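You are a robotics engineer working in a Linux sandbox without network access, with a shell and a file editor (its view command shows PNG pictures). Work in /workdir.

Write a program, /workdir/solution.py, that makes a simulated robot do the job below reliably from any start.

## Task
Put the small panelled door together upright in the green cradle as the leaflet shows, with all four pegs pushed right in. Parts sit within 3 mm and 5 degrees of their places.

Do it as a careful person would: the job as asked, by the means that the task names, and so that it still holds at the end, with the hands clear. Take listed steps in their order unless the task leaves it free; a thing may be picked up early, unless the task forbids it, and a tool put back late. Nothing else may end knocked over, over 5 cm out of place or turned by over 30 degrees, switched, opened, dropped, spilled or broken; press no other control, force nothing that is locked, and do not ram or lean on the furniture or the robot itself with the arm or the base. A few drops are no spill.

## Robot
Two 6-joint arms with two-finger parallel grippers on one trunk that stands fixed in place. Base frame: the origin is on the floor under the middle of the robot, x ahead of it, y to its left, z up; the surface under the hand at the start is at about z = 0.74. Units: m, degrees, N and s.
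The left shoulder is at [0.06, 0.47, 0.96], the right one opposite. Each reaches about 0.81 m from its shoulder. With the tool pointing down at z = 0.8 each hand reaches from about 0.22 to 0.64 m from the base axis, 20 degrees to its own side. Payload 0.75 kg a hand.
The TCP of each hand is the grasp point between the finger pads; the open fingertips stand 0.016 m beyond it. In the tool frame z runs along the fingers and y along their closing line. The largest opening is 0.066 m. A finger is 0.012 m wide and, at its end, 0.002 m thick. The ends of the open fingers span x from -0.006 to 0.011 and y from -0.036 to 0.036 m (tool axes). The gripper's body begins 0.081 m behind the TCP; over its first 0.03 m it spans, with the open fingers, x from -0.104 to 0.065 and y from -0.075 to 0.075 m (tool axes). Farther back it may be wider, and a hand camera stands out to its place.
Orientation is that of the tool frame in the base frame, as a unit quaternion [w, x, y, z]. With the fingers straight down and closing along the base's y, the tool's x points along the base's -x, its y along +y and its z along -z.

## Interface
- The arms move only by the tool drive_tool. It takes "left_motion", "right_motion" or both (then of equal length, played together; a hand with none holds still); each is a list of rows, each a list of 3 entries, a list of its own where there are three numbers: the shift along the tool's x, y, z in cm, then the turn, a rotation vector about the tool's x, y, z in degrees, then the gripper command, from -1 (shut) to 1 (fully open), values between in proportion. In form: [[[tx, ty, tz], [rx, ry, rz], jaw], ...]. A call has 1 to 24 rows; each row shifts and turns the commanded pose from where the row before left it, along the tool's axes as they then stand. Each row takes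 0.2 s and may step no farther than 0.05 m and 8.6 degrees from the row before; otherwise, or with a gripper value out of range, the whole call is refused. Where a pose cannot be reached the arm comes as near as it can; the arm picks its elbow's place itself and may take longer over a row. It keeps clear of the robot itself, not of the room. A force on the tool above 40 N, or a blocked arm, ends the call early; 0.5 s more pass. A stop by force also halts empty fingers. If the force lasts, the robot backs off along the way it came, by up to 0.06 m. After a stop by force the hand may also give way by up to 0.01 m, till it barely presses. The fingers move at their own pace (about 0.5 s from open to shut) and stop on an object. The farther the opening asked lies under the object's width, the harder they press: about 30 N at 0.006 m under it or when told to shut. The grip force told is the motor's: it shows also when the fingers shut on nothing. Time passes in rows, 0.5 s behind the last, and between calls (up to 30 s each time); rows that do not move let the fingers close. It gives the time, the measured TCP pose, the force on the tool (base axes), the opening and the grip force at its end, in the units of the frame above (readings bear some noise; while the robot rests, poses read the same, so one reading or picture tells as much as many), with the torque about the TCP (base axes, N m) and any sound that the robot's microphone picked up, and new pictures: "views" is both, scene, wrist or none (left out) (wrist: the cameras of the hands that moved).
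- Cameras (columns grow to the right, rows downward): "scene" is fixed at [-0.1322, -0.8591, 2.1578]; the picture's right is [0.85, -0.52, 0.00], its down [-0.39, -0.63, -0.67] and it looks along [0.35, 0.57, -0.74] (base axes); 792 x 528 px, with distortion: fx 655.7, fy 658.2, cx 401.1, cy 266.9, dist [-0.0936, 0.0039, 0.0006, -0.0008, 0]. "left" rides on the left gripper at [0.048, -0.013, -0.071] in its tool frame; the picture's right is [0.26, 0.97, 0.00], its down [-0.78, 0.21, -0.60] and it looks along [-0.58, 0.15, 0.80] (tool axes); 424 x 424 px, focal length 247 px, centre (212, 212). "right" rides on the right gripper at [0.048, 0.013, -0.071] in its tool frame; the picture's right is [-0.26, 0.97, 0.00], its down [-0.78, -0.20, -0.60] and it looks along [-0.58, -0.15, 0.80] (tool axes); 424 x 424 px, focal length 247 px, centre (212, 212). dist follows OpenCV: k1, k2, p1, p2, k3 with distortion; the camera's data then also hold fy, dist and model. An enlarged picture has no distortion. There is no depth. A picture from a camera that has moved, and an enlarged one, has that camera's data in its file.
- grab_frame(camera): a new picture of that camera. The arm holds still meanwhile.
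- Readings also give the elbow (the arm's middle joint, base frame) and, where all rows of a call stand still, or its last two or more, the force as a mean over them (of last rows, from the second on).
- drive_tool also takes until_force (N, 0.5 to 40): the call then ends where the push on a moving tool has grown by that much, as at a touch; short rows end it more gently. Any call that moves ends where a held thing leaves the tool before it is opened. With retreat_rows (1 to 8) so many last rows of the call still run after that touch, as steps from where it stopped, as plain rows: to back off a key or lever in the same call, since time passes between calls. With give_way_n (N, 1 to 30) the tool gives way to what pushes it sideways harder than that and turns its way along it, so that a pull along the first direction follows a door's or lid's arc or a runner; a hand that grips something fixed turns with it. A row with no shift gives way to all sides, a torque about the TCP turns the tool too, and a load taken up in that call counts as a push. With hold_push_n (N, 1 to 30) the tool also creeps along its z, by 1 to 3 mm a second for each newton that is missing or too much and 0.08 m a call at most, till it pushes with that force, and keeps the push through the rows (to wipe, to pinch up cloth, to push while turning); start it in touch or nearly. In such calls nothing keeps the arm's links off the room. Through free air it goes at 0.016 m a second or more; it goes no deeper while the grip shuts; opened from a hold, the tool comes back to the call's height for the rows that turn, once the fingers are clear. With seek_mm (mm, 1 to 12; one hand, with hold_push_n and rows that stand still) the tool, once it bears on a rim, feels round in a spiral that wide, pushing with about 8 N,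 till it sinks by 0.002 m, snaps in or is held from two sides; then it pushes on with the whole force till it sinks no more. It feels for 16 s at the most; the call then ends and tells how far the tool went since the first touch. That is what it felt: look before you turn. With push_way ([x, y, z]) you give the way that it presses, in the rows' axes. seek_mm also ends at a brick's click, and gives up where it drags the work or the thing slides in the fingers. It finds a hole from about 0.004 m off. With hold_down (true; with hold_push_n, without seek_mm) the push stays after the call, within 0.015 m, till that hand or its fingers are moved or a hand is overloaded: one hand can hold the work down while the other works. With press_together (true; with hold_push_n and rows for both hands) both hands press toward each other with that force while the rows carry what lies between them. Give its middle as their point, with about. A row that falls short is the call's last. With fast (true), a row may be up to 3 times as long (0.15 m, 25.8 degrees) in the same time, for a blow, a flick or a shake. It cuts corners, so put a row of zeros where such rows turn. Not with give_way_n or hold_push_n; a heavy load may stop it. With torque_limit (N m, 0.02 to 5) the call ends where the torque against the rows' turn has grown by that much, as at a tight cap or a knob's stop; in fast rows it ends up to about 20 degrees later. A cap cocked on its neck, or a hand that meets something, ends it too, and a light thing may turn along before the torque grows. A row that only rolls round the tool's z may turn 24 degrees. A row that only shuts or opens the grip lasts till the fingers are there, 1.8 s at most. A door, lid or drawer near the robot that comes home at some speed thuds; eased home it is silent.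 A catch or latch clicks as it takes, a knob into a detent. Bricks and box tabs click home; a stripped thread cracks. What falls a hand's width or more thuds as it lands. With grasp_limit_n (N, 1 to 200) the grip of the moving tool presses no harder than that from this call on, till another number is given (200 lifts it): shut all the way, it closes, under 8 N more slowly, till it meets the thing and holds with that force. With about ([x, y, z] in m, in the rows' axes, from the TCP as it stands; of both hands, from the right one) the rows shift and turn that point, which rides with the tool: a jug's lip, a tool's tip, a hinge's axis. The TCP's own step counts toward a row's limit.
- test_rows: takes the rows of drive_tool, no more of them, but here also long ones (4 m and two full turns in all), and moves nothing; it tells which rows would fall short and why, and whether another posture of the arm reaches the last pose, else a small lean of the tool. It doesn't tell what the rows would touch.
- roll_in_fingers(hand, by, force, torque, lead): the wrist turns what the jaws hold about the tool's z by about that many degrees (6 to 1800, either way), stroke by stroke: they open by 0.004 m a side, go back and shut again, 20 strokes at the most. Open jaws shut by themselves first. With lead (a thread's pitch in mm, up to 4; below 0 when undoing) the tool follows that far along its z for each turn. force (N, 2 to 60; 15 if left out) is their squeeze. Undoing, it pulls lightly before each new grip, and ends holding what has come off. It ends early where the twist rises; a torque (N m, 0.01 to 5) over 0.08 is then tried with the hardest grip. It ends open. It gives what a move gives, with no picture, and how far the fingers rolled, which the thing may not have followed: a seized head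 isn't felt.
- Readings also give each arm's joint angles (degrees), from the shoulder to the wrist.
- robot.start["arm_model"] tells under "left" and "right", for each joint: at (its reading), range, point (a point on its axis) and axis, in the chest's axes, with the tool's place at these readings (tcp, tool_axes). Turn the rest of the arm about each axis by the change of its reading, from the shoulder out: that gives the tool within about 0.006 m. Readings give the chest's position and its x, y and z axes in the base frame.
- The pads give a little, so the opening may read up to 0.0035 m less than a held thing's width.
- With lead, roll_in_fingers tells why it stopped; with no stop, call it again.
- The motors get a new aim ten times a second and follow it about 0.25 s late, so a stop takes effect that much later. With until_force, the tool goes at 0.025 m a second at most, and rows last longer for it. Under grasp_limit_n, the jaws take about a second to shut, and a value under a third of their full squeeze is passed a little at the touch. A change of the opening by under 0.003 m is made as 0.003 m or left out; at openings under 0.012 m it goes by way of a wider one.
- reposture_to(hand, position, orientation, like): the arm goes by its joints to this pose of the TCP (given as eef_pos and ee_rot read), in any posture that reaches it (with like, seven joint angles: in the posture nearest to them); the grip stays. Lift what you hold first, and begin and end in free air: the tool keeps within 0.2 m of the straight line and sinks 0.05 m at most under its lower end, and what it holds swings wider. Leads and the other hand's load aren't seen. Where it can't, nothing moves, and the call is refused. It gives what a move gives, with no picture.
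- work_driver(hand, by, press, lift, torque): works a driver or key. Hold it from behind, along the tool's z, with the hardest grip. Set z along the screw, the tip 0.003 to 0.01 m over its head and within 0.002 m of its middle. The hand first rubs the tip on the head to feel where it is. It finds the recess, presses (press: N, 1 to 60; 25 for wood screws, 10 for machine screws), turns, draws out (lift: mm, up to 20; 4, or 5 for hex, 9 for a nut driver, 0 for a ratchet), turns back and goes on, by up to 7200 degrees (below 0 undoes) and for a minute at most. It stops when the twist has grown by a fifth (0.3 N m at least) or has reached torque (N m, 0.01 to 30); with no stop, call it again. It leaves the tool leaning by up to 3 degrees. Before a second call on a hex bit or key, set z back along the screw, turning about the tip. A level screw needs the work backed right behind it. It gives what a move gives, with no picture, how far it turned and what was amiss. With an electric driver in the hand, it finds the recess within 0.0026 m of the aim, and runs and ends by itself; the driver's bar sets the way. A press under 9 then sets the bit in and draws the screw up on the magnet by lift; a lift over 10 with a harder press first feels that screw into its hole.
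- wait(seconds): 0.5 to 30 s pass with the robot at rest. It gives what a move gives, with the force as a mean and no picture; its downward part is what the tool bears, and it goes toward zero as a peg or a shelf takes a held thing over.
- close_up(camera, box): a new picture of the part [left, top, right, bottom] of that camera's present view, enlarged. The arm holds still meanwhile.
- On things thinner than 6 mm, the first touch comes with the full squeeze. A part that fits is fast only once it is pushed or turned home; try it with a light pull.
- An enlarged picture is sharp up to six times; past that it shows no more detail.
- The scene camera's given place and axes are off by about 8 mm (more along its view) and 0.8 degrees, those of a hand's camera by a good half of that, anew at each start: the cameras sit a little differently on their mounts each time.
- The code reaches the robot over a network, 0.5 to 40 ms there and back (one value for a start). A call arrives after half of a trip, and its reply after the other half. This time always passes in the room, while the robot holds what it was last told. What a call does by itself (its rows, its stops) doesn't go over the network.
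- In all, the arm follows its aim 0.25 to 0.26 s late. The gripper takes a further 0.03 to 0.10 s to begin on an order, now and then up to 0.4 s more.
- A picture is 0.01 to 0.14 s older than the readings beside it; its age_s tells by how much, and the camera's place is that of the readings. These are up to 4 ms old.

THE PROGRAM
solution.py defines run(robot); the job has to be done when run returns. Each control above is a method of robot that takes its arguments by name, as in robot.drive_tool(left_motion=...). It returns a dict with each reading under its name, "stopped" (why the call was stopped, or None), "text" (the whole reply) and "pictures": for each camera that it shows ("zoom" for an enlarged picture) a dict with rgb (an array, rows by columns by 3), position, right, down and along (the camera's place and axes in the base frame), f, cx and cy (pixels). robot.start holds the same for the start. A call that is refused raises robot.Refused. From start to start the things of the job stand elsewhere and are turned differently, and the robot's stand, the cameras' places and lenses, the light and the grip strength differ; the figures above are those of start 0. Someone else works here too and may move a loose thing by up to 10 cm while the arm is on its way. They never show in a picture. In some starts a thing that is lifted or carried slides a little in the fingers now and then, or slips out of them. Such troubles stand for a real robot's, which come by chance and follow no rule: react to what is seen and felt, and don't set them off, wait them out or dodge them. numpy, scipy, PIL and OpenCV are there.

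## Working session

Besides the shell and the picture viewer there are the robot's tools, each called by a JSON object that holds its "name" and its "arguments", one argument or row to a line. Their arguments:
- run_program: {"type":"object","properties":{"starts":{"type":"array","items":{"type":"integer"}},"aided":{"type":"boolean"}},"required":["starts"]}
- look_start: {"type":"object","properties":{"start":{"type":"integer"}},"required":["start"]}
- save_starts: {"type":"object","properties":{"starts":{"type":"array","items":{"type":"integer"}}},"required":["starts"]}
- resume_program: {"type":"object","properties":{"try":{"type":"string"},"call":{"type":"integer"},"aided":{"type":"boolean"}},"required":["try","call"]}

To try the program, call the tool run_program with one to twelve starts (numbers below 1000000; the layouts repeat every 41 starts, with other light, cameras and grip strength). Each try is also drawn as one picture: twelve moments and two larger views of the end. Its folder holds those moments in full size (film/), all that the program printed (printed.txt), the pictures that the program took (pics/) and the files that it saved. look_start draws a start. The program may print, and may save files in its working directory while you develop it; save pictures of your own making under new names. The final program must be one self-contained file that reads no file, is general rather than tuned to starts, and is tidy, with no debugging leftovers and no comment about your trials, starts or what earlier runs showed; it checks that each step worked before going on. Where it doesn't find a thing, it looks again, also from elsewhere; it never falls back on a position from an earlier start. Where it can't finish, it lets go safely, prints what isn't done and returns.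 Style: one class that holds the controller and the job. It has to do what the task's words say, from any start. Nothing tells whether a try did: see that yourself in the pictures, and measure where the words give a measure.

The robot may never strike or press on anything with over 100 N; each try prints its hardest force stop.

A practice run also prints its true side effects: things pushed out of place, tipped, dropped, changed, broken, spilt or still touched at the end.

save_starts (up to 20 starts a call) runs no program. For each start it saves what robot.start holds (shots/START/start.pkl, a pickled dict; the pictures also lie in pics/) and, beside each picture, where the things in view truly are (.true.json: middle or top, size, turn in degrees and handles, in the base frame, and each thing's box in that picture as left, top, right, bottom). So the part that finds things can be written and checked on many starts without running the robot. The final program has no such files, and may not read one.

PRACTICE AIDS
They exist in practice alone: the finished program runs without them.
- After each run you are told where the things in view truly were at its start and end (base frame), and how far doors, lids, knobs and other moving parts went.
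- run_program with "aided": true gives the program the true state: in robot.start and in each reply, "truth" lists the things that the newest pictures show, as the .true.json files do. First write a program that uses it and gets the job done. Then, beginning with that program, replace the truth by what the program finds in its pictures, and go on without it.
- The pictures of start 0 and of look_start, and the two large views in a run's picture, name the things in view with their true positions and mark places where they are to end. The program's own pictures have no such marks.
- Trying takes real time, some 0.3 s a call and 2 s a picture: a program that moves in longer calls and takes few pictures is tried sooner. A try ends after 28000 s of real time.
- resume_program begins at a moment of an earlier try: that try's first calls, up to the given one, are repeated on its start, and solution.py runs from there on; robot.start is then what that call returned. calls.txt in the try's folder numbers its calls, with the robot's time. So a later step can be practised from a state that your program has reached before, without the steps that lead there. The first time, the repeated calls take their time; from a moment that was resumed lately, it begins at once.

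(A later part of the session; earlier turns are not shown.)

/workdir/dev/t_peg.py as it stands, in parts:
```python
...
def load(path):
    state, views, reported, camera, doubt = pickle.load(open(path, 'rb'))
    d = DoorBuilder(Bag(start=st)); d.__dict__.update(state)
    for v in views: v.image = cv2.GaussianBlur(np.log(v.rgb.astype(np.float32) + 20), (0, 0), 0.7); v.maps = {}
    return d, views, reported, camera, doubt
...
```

```bash
cd /workdir; grep -v "^        focus" runs/023_start0/printed.txt | cut -c1-210
```

```text
[273 t=624 r=1] plan muntin cost 3.6 lift 0.0 dt=0.8 [('left', np.int64(30), array([ 8.,  0., 65.]), array([ 0.87,  0.  , -0.5 ]))] None
[278 t=635 r=11] look left True q=0.90 n=1 dt=1.4 cam [-0.13  0.08  0.19  0.03  0.02 -0.01] weak {} 
[285 t=651 r=22] take left muntin True support 0.95 opening 29.0 [ 0.17 -0.   -0.2  -0.   -0.04 -0.  ]
[297 t=688 r=61] look right True q=0.92 n=1 dt=2.5 cam [ 0.19 -0.36 -0.17 -0.02 -0.03  0.  ] weak {} 
[303 t=696 r=70] look right True q=0.92 n=1 dt=1.5 cam [ 0.12 -0.13 -0.18 -0.04 -0.01  0.  ] weak {} 
[306 t=703 r=75]     hover [ 0.03  1.43  2.17  0.15 -0.1   0.27] F [-1.3  3.4  0. ] w 29.0
[307 t=705 r=78]     press [ 0.18 -0.43 -4.01  0.04  0.09  0.04] F [-2.3  3.6  0.9] w 29.0
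[311 t=712 r=88]     lowered [ 0.17  1.01  0.52  0.27 -0.18 -0.08] F [-1.8  2.1 -0.1] w 29.0
[313 t=712 r=90] look right True q=0.92 n=1 dt=1.8 cam [ 0.2  -0.33 -0.35 -0.05 -0.    0.02] weak {} 
[317 t=719 r=101] look left True q=0.87 n=1 dt=1.7 cam [-0.44 -0.12  0.67  0.07 -0.04 -0.03] weak {'stile4': 0.35} 
[319 t=719 r=103] look right True q=0.92 n=1 dt=2.1 cam [ 0.17 -0.02 -0.19 -0.    0.    0.  ] weak {} 
[319 t=719 r=103] STEP 5 True muntin true [  1.  -1. 145.] yaw -91.0 tilt 90 est-true [ 0.12 -0.35 -0.47] rot [ 0.08  0.11 -1.41]
[320 t=721 r=104] CHECKPOINT 5
[320 t=721 r=105] plan panel cost 7.2 lift 0.0 dt=0.8 [('right', np.float64(44.7), array([  3.,   0., 145.]), array([ 0.97,  0.  , -0.26]))] None
[326 t=740 r=120] look right True q=0.84 n=1 dt=0.9 cam [ 0.4  -0.03 -0.1   0.1   0.06  0.02] weak {} 
[331 t=752 r=129] take right panel True support 0.9841269841269841 opening 44.0 [-0.31  0.    0.24  0.   -0.09  0.  ]
[345 t=790 r=169] look right True q=0.95 n=1 dt=2.0 cam [ 0.06 -0.1  -0.07 -0.03 -0.02  0.02] weak {} 
[347 t=790 r=172] look left True q=0.93 n=1 dt=2.5 cam [-0.02  0.06  0.06  0.09  0.06  0.02] weak {} 
[350 t=794 r=176] look right True q=0.93 n=1 dt=1.5 cam [ 0.1  -0.05  0.03 -0.   -0.03  0.01] weak {} 
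[352 t=794 r=178] look left True q=0.92 n=1 dt=2.1 cam [0.07 0.05 0.06 0.07 0.05 0.01] weak {} 
[355 t=801 r=185]     hover [ 0.67  1.14  2.68  0.12 -0.36  0.06] F [ 1.3  4.6 -1. ] w 44.0
[356 t=803 r=188]     press [-0.34 -0.   -4.05 -0.13 -0.1  -0.02] F [-0.8 -3.1  1. ] w 44.0
[358 t=809 r=197]     lean 0.5 [-0.26  7.67 -0.61  0.08  0.08 -0.04] F [ 0.9  1.3 -1.8] w 44.0
[359 t=812 r=202]     slid [ 0.17 -0.08 -0.24 -0.13 -0.13  0.21] F [ 3.3  7.7 -2.5] w 44.0
[361 t=812 r=204] look right True q=0.95 n=1 dt=1.9 cam [ 0.25  0.13  0.47 -0.01  0.03  0.01] weak {} 
[363 t=812 r=207] look left True q=0.93 n=1 dt=2.8 cam [-0.07  0.01  0.01  0.07  0.03  0.02] weak {} 
[363 t=812 r=207]     seen [ -0.39 -13.75  40.34] [ 0.08  0.12 -0.25 -0.13 -0.12  0.35] F [ 3.3  7.7 -2.5] w 44.0
[364 t=816 r=212]     final [ 0.03 -0.28  0.82  0.03  0.07 -0.01] F [-0.8 -0.4  0.1] w 44.0
[368 t=821 r=219] look right True q=0.92 n=1 dt=1.8 cam [ 0.2   0.21  0.25  0.04 -0.03  0.01] weak {} 
[370 t=821 r=221] look left True q=0.94 n=1 dt=2.1 cam [-0.14  0.14  0.13  0.07  0.04  0.01] weak {} 
[370 t=821 r=222] STEP 6 True panel true [  1. -76. 145.] yaw -90.0 tilt 90 est-true [-0.34 -0.2  -1.04] rot [0.   0.04 0.15]
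[371 t=824 r=223] CHECKPOINT 6
[371 t=824 r=226] plan panel cost 11.3 lift 0.0 dt=2.9 [('right', np.float64(6.5), array([  0., -10.,  65.]), array([ 0.  ,  0.97, -0.26])), ('left', np.float64(44.7), array([  3.,   0., 143.]), array([ 0.92,  
[381 t=860 r=256] look right True q=0.85 n=1 dt=1.0 cam [ 0.27  0.61  0.2   0.06 -0.05 -0.01] weak {'bottom rail2': 0.2} 
[386 t=871 r=263] take right panel True support 0.9797979797979798 opening 6.0 [-0.08  0.    0.12 -0.    0.02 -0.  ]
[393 t=899 r=292] look left True q=0.91 n=1 dt=2.3 cam [-0.04 -0.32 -0.    0.06 -0.07 -0.1 ] weak {} 
[399 t=912 r=304] take left panel True support 1.0 opening 44.0 [ 0.12  0.    0.34 -0.   -0.21  0.  ]
[412 t=950 r=347] look left True q=0.91 n=1 dt=2.3 cam [ 0.02 -0.17  0.32  0.03  0.04 -0.13] weak {} 
[414 t=950 r=349] look right True q=0.90 n=1 dt=2.4 cam [ 0.16  0.1   0.07 -0.02 -0.04 -0.03] weak {'peg12': 0.5} 
[417 t=953 r=353] look left True q=0.91 n=1 dt=1.6 cam [ 0.14 -0.07  0.13 -0.06 -0.02  0.05] weak {} 
[419 t=953 r=356] look right True q=0.89 n=1 dt=2.1 cam [ 0.16  0.01  0.04 -0.01 -0.03 -0.03] weak {} 
[422 t=960 r=362]     hover [-0.82  0.67  0.25  0.35  0.34 -0.09] F [-1.4  3.   0. ] w 44.0
[423 t=962 r=365]     press [-0.04  0.67 -2.2   0.53  0.23 -0.12] F [-1.1  0.8  1.8] w 44.0
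[425 t=968 r=377]     lean 0.5 [-0.49 -7.7  -0.42  0.3   0.03 -0.09] F [-0.1  0.7 -0.5] w 44.0
[426 t=971 r=382]     slid [ 0.02  0.18  0.88  0.34  0.27 -0.22] F [ 3.9 -7.7 -0.1] w 44.0
[428 t=971 r=383] look left True q=0.90 n=1 dt=1.3 cam [ 0.24 -0.49 -0.16  0.01 -0.   -0.02] weak {} 
[430 t=971 r=385] look right True q=0.88 n=1 dt=2.1 cam [ 0.01  0.07 -0.02 -0.01 -0.06 -0.02] weak {'peg12': 0.53} 
[430 t=971 r=385]     seen [  0.24 -13.    40.3 ] [-0.    0.37  0.38  0.37  0.23 -0.17] F [ 3.9 -7.7 -0.1] w 44.0
[431 t=974 r=391]     final [ 0.5   0.16 -0.77  0.03 -0.04  0.01] F [ 2.2 -3.1 -0.4] w 44.0
[435 t=981 r=400] look left True q=0.88 n=1 dt=1.3 cam [ 0.21  0.12  0.08 -0.03 -0.01 -0.  ] weak {} 
[437 t=981 r=402] look right True q=0.92 n=1 dt=1.5 cam [-0.01 -0.04  0.08 -0.03 -0.05 -0.03] weak {'peg12': 0.53} 
[437 t=981 r=402] STEP 7 True panel true [  1.  75. 145.] yaw -90.0 tilt 90 est-true [ 0.37 -0.06 -1.04] rot [0.03 0.08 0.28]
[438 t=983 r=403] CHECKPOINT 7
[438 t=983 r=404] plan panel cost 9.5 lift 7.0 dt=0.9 [('right', np.float64(44.7), array([  3.,   0., 145.]), array([ 0.92,  0.  , -0.38]))] None
[442 t=996 r=413] look right True q=0.87 n=1 dt=0.7 cam [ 0.09 -0.24  0.03  0.04 -0.04  0.06] weak {} 
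[446 t=1006 r=420] take right panel True support 0.9827586206896551 opening 44.0 [ 0.54 -0.    0.41  0.   -0.11 -0.  ]
[457 t=1037 r=454] look right True q=0.92 n=2 dt=2.0 cam [ 0.14  0.08  0.17 -0.02 -0.05 -0.05] weak {} 
[459 t=1037 r=456] look left True q=0.90 n=1 dt=2.4 cam [ 0.36  0.16 -0.18  0.02 -0.03  0.02] weak {} 
[462 t=1041 r=461] look right True q=0.92 n=2 dt=1.6 cam [ 0.47 -0.13  0.03 -0.07 -0.07  0.  ] weak {} 
[464 t=1041 r=463] look left True q=0.91 n=1 dt=2.2 cam [ 0.23  0.1  -0.15  0.02 -0.03  0.02] weak {} 
[465 t=1044 r=465]     hover [ 0.07 -0.32  1.88 -0.37 -0.05  0.28] F [ 0.3  0.4 -1.4] w 44.0
[466 t=1047 r=468]     press [ 0.94  0.84 -1.2  -0.15 -0.2   0.25] F [3.  6.6 2.7] w 44.0
[467 t=1049 r=471]     press [ 0.07 -0.3  -4.55 -0.31 -0.03  0.17] F [5.7 9.1 0.8] w 44.0
[470 t=1053 r=478]     hover [ 0.39  0.08  0.81 -0.13 -0.02  0.11] F [ 1.   2.3 -0.7] w 44.0
[471 t=1055 r=481]     press [ 0.03 -1.3  -3.38 -0.39  0.05 -0.12] F [3.2 6.6 0.6] w 44.0
[474 t=1068 r=499]     down [ 0.2   1.08 -0.26 -0.03 -0.06  0.28] F [ 2.1  4.3 -0.8] w 44.0
[478 t=1073 r=509] look right True q=0.91 n=1 dt=1.1 cam [ 0.19  0.12  0.27  0.    0.   -0.  ] weak {} 
[480 t=1073 r=511] look left True q=0.92 n=1 dt=2.0 cam [-0.14 -0.07 -0.1  -0.02  0.01  0.02] weak {'panel9': 0.28, 'peg14': 0.53} 
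[482 t=1078 r=517]     hover [-0.15  0.42  2.71  0.07  0.09  0.08] F [-0.7 -0.8 -1.7] w 44.0
[483 t=1080 r=520]     press [ 1.14 -0.34 -2.12 -0.07 -0.26 -0.09] F [0.2 2.  2.2] w 44.0
[483 t=1080 r=520]     lowered [ 1.14 -0.34 -0.12 -0.07 -0.26 -0.09] F [0.2 2.  2.2] w 44.0
[485 t=1080 r=521] look right True q=0.89 n=1 dt=1.2 cam [0.18 0.26 0.14 0.04 0.01 0.  ] weak {} 
[487 t=1080 r=523] look left True q=0.88 n=1 dt=1.7 cam [-0.   -0.15  0.24  0.   -0.    0.01] weak {'panel9': 0.39} 
[491 t=1086 r=531] look right True q=0.89 n=1 dt=1.6 cam [ 0.2   0.15  0.25 -0.01 -0.01  0.02] weak {} 
[493 t=1086 r=532] look left True q=0.94 n=1 dt=1.2 cam [-0.06  0.03  0.05  0.03  0.04 -0.01] weak {'peg14': 0.53} 
[493 t=1086 r=532] STEP 8 True panel true [  1. -30. 145.] yaw -90.0 tilt 90 est-true [ 0.21 -0.18 -1.06] rot [ 0.09 -0.03  0.08]
[494 t=1088 r=533] CHECKPOINT 8
[494 t=1088 r=535] plan panel cost 14.0 lift 7.0 dt=2.1 [('right', np.float64(44.7), array([ 3.,  0., 73.]), array([ 0.92,  0.  , -0.38])), ('left', np.float64(44.7), array([ -5.,   0., 145.]), array([-0.87,  0
[498 t=1098 r=540] look right True q=0.93 n=1 dt=0.6 cam [ 0.1  -0.13 -0.13  0.01  0.03  0.02] weak {} 
[507 t=1116 r=551] take right panel True support 0.9016393442622951 opening 44.0 [-0.53  0.    0.09  0.   -0.16  0.  ]
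[515 t=1143 r=573] look left True q=0.78 n=2 dt=1.5 cam [-0.46 -0.3   1.41 -0.02  0.25 -0.14] weak {} 
[523 t=1160 r=586] take left panel True support 0.7692307692307693 opening 44.0 [ 0.41  0.    0.16  0.   -0.   -0.  ]
[533 t=1186 r=606] look left True q=0.94 n=1 dt=1.3 cam [-0.25 -0.16  0.05  0.01 -0.02 -0.01] weak {} 
[535 t=1186 r=608] look right True q=0.88 n=1 dt=1.4 cam [-0.21  0.44  0.07  0.   -0.01  0.02] weak {} 
[539 t=1191 r=612] look left True q=0.95 n=1 dt=0.9 cam [-0.11  0.27 -0.04 -0.01 -0.01 -0.  ] weak {} 
[541 t=1191 r=613] look right True q=0.88 n=1 dt=1.2 cam [-0.29  0.39  0.08  0.01 -0.01 -0.  ] weak {} 
[544 t=1196 r=618]     hover [-1.    0.44  1.5   0.21  0.04  0.06] F [-1.6  2.6 -3.1] w 44.0
[545 t=1199 r=620]     press [-0.55 -1.69 -2.52  0.01  0.01 -0.17] F [ 3.2 -5.7  2.4] w 44.0
[548 t=1204 r=625]     hover [ 0.96 -1.07  0.08  0.03 -0.34 -0.01] F [ 3.7 -4.8  1.2] w 44.0
[549 t=1206 r=628]     press [-0.97 -0.06 -5.08  0.28  0.14  0.05] F [ 1.6 -2.7  0.4] w 44.0
[551 t=1216 r=640]     down [ 0.36 -1.19  1.31  0.07 -0.16 -0.2 ] F [ 1.6 -2.3  0.5] w 44.0
[555 t=1221 r=648] look left True q=0.87 n=1 dt=1.0 cam [0.01 0.02 0.01 0.   0.01 0.04] weak {} 
[557 t=1221 r=650] look right True q=0.90 n=2 dt=1.9 cam [-0.05 -0.1   0.02  0.01 -0.01 -0.03] weak {} 
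[561 t=1229 r=659]     hover [ 0.1  -1.3   3.83 -0.35 -0.05 -0.32] F [ 3.6 -4.   0.6] w 44.0
[562 t=1231 r=661]     press [-0.52 -0.36 -2.79 -0.15  0.15 -0.19] F [ 0.7 -0.1  2.5] w 44.0
[562 t=1231 r=661]     lowered [-0.52 -0.36 -0.79 -0.15  0.15 -0.19] F [ 0.7 -0.1  2.5] w 44.0
[564 t=1231 r=663] look left True q=0.79 n=2 dt=2.0 cam [ 0.4  -0.67  0.24 -0.27  0.03  0.17] weak {'panel8': 0.33} 
[566 t=1231 r=666] look right True q=0.92 n=1 dt=2.8 cam [ 0.09 -0.13 -0.07 -0.01 -0.03 -0.05] weak {} 
[570 t=1239 r=674] look left True q=0.86 n=1 dt=1.1 cam [ 0.22  0.25 -0.14 -0.03 -0.01  0.02] weak {} 
[572 t=1239 r=675] look right True q=0.93 n=1 dt=1.3 cam [ 0.28  0.19 -0.06  0.02 -0.06 -0.02] weak {} 
[572 t=1239 r=675] STEP 9 True panel true [  1.  28. 145.] yaw 90.0 tilt 90 est-true [-0.04  0.11 -1.08] rot [-0.02 -0.11 -0.26]
[573 t=1240 r=676] CHECKPOINT 9
[573 t=1240 r=676] plan top rail cost 2.9 lift 0.0 dt=0.2 [('left', np.int64(20), array([ 0.,  0., 27.]), array([ 0.  , -0.79, -0.61]))] None
[578 t=1253 r=682] look left True q=0.89 n=1 dt=0.7 cam [ 0.45 -0.09  0.09 -0.01 -0.01  0.05] weak {} 
[583 t=1265 r=689] take left top rail True support 0.8564102564102564 opening 19.2 [ 0.14  0.    0.18 -0.    0.06  0.  ]
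[591 t=1286 r=706] look left True q=0.87 n=1 dt=1.2 cam [-0.08 -0.1  -0.14  0.02  0.01 -0.03] weak {} 
[594 t=1286 r=707] look right True q=0.89 n=1 dt=1.7 cam [ 0.25  0.26 -0.27  0.01 -0.01  0.01] weak {} 
[597 t=1289 r=711] look left True q=0.91 n=1 dt=1.1 cam [-0.49 -0.2  -0.07 -0.01  0.05 -0.05] weak {} 
[600 t=1289 r=712] look right True q=0.89 n=1 dt=1.7 cam [ 0.25  0.41 -0.07  0.03 -0.01  0.02] weak {} 
[603 t=1296 r=719]     hover [ 0.68  0.19 -1.79  0.21  0.14  0.18] F [ 2.6 -1.1 -2.1] w 19.2
[604 t=1297 r=722]     press [ 0.91 -0.07 -4.75  0.14  0.13  0.16] F [ 6.8 -3.7  0.6] w 19.2
[607 t=1303 r=730]     shifted [ 0.41  0.17 -0.26 -0.14 -0.14  0.01] F [ 7.5 -4.3  1.8] w 19.2
[609 t=1303 r=732] look left True q=0.88 n=1 dt=1.2 cam [-0.34 -0.18 -0.33 -0.01  0.03 -0.05] weak {} 
[612 t=1303 r=734] look right True q=0.90 n=1 dt=2.2 cam [ 0.08 -0.05 -0.09 -0.02  0.01 -0.01] weak {} 
[612 t=1303 r=734]     hover [ 0.11  0.48  2.42 -0.15 -0.1  -0.04] F [ 7.5 -4.3  1.8] w 19.2
[613 t=1306 r=737]     press [-0.17  0.45 -4.92 -0.1   0.06 -0.15] F [ 6.6 -3.8  0.3] w 19.2
[615 t=1312 r=745]     level [-0.14  0.63 -0.04 -0.01 -0.05 -0.08] F [-4.1  2.3 -3. ] w 19.2
[617 t=1312 r=746] look left True q=0.85 n=1 dt=1.3 cam [-0.14 -0.06 -0.04  0.01  0.04 -0.04] weak {} 
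[620 t=1312 r=750] look right True q=0.90 n=2 dt=3.7 cam [ 0.22  0.17 -0.29  0.01 -0.03  0.02] weak {} 
[621 t=1316 r=754] CHECKPOINT above
[623 t=1319 r=758]     hover [ 0.44  0.3   1.95  0.08 -0.08  0.09] F [-3.4  2.  -2.5] w 19.2
[624 t=1322 r=760]     press [ 0.77 -0.38 -2.04 -0.01 -0.15 -0.08] F [-0.8  0.   1.7] w 19.2
[625 t=1324 r=763]     lowered [-0.22 -0.21  0.6  -0.17 -0.08  0.  ] F [-0.9 -0.2 -1.2] w 19.2
[627 t=1324 r=765] look left True q=0.88 n=1 dt=1.6 cam [-0.18 -0.13 -0.1   0.02  0.05 -0.03] weak {} 
[630 t=1324 r=769] look right True q=0.90 n=2 dt=4.2 cam [ 0.06  0.29 -0.32 -0.   -0.03  0.03] weak {} 
[634 t=1332 r=779] look left True q=0.79 n=3 dt=3.2 cam [-0.1   0.09 -0.12  0.01  0.04 -0.04] weak {} 
[636 t=1332 r=782] look right True q=0.89 n=2 dt=3.4 cam [ 0.2   0.18 -0.1  -0.03 -0.   -0.02] weak {} 
[636 t=1332 r=782] STEP 10 True top rail true [  1.   0. 228.] yaw -90.0 tilt 90 est-true [-0.09 -0.28 -0.11] rot [ 0.03 -0.04 -0.31]
[637 t=1338 r=784] CHECKPOINT 10
[637 t=1338 r=811] plan peg cost 2.9 lift 0.0 dt=26.7 [('left', np.int64(14), array([ 0.,  0., 24.]), array([ 0.24, -0.09, -0.97]))] None
[641 t=1374 r=826] look left True q=0.92 n=1 dt=0.7 cam [ 0.15 -0.1  -0.16  0.04  0.05  0.01] weak {} 
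[650 t=1392 r=835] take left peg True support 0.7307692307692307 opening 12.5 [-0.26 -0.    0.35 -0.    0.09 -0.  ]
[659 t=1418 r=854] look right True q=0.85 n=1 dt=2.0 cam [ 0.12  0.19 -0.09 -0.02  0.    0.02] weak {} 
[663 t=1423 r=859] look right True q=0.85 n=1 dt=1.6 cam [ 0.08  0.1  -0.16 -0.01 -0.01  0.01] weak {} 
[665 t=1428 r=863]     hover [-2.1   0.38  0.19  0.15  0.06 -0.15] F [-0.9  4.4 -1.7] w 12.3
[666 t=1430 r=865]     press [ 3.    0.05  0.4   0.19 -0.   -0.25] F [-4.5  8.7  0.3] w 12.3
[667 t=1432 r=867]     press [ 2.42 -0.15  0.69  0.33  0.09 -0.3 ] F [-5.   9.1  1. ] w 12.3
[669 t=1436 r=874]     lowered [-0.    0.7   0.14 -0.04 -0.06  0.33] F [-0.7  0.3  0.7] w 12.3
[671 t=1436 r=876] look right True q=0.85 n=1 dt=2.0 cam [-0.12  0.06 -0.03  0.    0.05 -0.02] weak {'peg14': 0.5} 
[675 t=1443 r=884] look left True q=0.77 n=2 dt=3.0 cam [ 1.76 -1.18  0.4   0.21 -0.57 -0.38] weak {} 
[677 t=1443 r=888] look right True q=0.83 n=2 dt=4.3 cam [ 0.42  0.19  0.07  0.02 -0.08  0.04] weak {} 
[677 t=1443 r=888] STEP 11 True peg true [  -7. -107.  228.] yaw 73.0 tilt 94 est-true [ 0.6   0.05 -0.44] rot [ -1.11 -92.45  -1.3 ]
[678 t=1448 r=890] CHECKPOINT 11
[678 t=1448 r=924] plan peg cost 2.5 lift 0.0 dt=33.9 [('left', np.int64(14), array([ 0.,  0., 24.]), array([-0.,  0., -1.]))] None
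[683 t=1490 r=941] look left True q=0.92 n=2 dt=1.1 cam [ 0.04 -0.29 -0.11  0.01  0.02 -0.03] weak {} 
[687 t=1500 r=947] take left peg True support 0.6666666666666666 opening 12.5 [0.63 0.   0.5  0.   0.08 0.  ]
[695 t=1520 r=963] look right True q=0.91 n=1 dt=1.4 cam [ 0.09  0.11 -0.24 -0.05  0.04 -0.04] weak {} 
[698 t=1522 r=966] look right True q=0.89 n=1 dt=1.3 cam [ 0.16  0.09 -0.2  -0.05 -0.   -0.01] weak {} 
[701 t=1528 r=971]     hover [-2.17  1.02 -0.73 -0.01  0.15  0.06] F [-0.1  0.9 -1.8] w 12.5
[702 t=1530 r=973]     press [ 3.13 -1.39  0.18 -0.09 -0.14  0.03] F [-4.6  4.1  1.1] w 12.5
[703 t=1532 r=976]     press [ 2.75 -2.15  1.16  0.07 -0.29 -0.17] F [-6.   4.1  2.3] w 12.5
[704 t=1535 r=982]     lowered [-0.38 -0.8   0.08  0.06  0.05 -0.11] F [ 0.4 -0.6 -1.5] w 12.5
[706 t=1535 r=983] look right True q=0.91 n=1 dt=1.5 cam [-0.13 -0.15 -0.07  0.02  0.06 -0.04] weak {} 
[710 t=1542 r=991] look left True q=0.75 n=2 dt=3.1 cam [ 0.15 -2.86  0.95 -0.73 -0.02  0.11] weak {} 
[712 t=1542 r=995] look right True q=0.87 n=2 dt=3.8 cam [ 0.15  0.19 -0.29  0.02  0.    0.04] weak {'peg11': 0.5} 
[712 t=1542 r=995] STEP 12 True peg true [ -6. 107. 228.] yaw 85.0 tilt 93 est-true [ 3.69 -1.31 -1.31] rot [  0.69 -91.68   0.46]
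[713 t=1547 r=996] CHECKPOINT 12
```

View /workdir/runs/023_start0/film.png

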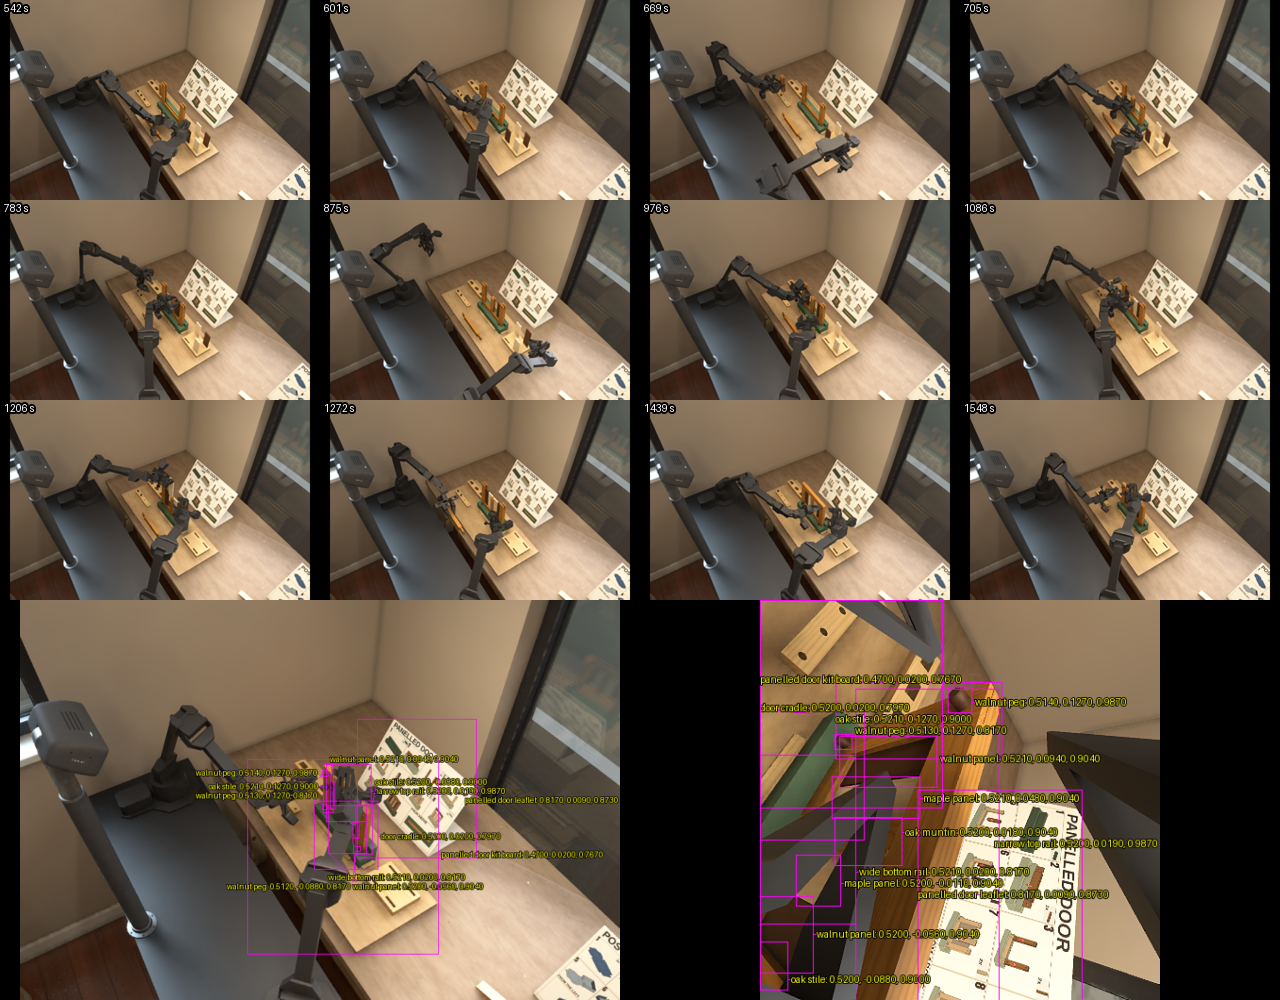

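```bash
cd /workdir/dev; cat x3.py; grep -o "sound[^|]*\|click[^|]*\|thud[^|]*" ../runs/023_start0/calls.txt | sort | uniq -c | head; tail -5 ../runs/023_start0/calls.txt | cut -c1-300; python3 -c "
import pickle
st=pickle.load(open('/workdir/shots/0/start.pkl','rb')); print(st.keys()); print(st['text'][:1500])"
```

```text
def run(robot):
    d = Dev(robot)
    d.clear_the_view()
    d.say(d.locate_kit(), twist_of(inv(d.base)) * DEG)
    for arm in d.arms:
        d.say(d.survey(arm), arm.model * np.r_[DEG, np.ones(6), DEG], '\n  sd', np.sqrt(np.diag(arm.spread)) * np.r_[DEG, np.ones(6), DEG], '\n', arm.slack.T)
        for q, seen, w in arm.sightings: print('   res', twist_of(inv(seen) @ d.tool(arm, q) @ d.lens(arm)) * DEG)
    d.say(d.truth())
    d.checkpoint('survey')
    d.read(robot.wait(seconds=0.5))
710 1541.8 s close_up
711 1543.8 s grab_frame
712 1543.9 s close_up
713 1546.8 s wait
714 1547.8 s wait
dict_keys(['stopped', 'text', 't', 'left_eef_pos', 'left_ee_rot', 'left_force', 'left_ft_torque', 'left_grip_width', 'left_grasp_force', 'left_joint angles', 'left_elbow', 'right_eef_pos', 'right_ee_rot', 'right_force', 'right_ft_torque', 'right_grip_width', 'right_grasp_force', 'right_joint angles', 'right_elbow', 'chest position', 'chest axes', 'pictures', 'arm_model'])
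t: 0.0
left_eef_pos: [0.3704, 0.2769, 1.0732]
left_ee_rot: [-0.009, 0.0, 1.0, 0.006]
left_force: [-0.2, -0.3, 0.2]
left_ft_torque: [-0.05, -0.01, -0.01]
left_grip_width: 0.066
left_grasp_force: 0.0
left_joint angles: [31.9, 2.1, 0.0, 85.0, 0.0, 94.2, 31.8]
left_elbow: [0.1199, 0.4332, 1.2581]
right_eef_pos: [0.343, -0.0807, 1.0327]
right_ee_rot: [-0.006, -0.004, 1.0, -0.008]
right_force: [0.6, -0.3, 0.1]
right_ft_torque: [-0.03, 0.01, 0.04]
right_grip_width: 0.066
right_grasp_force: 0.0
right_joint angles: [53.9, 26.4, 0.0, 57.8, 0.1, 97.0, 53.5]
right_elbow: [0.1701, -0.3191, 1.2021]
chest position: [0.0002, 0.0001, 0.9599]
chest axes: [[1.0, 0.0004, 0.0], [-0.0004, 1.0, 0.0], [0.0, 0.0, 1.0]]
```

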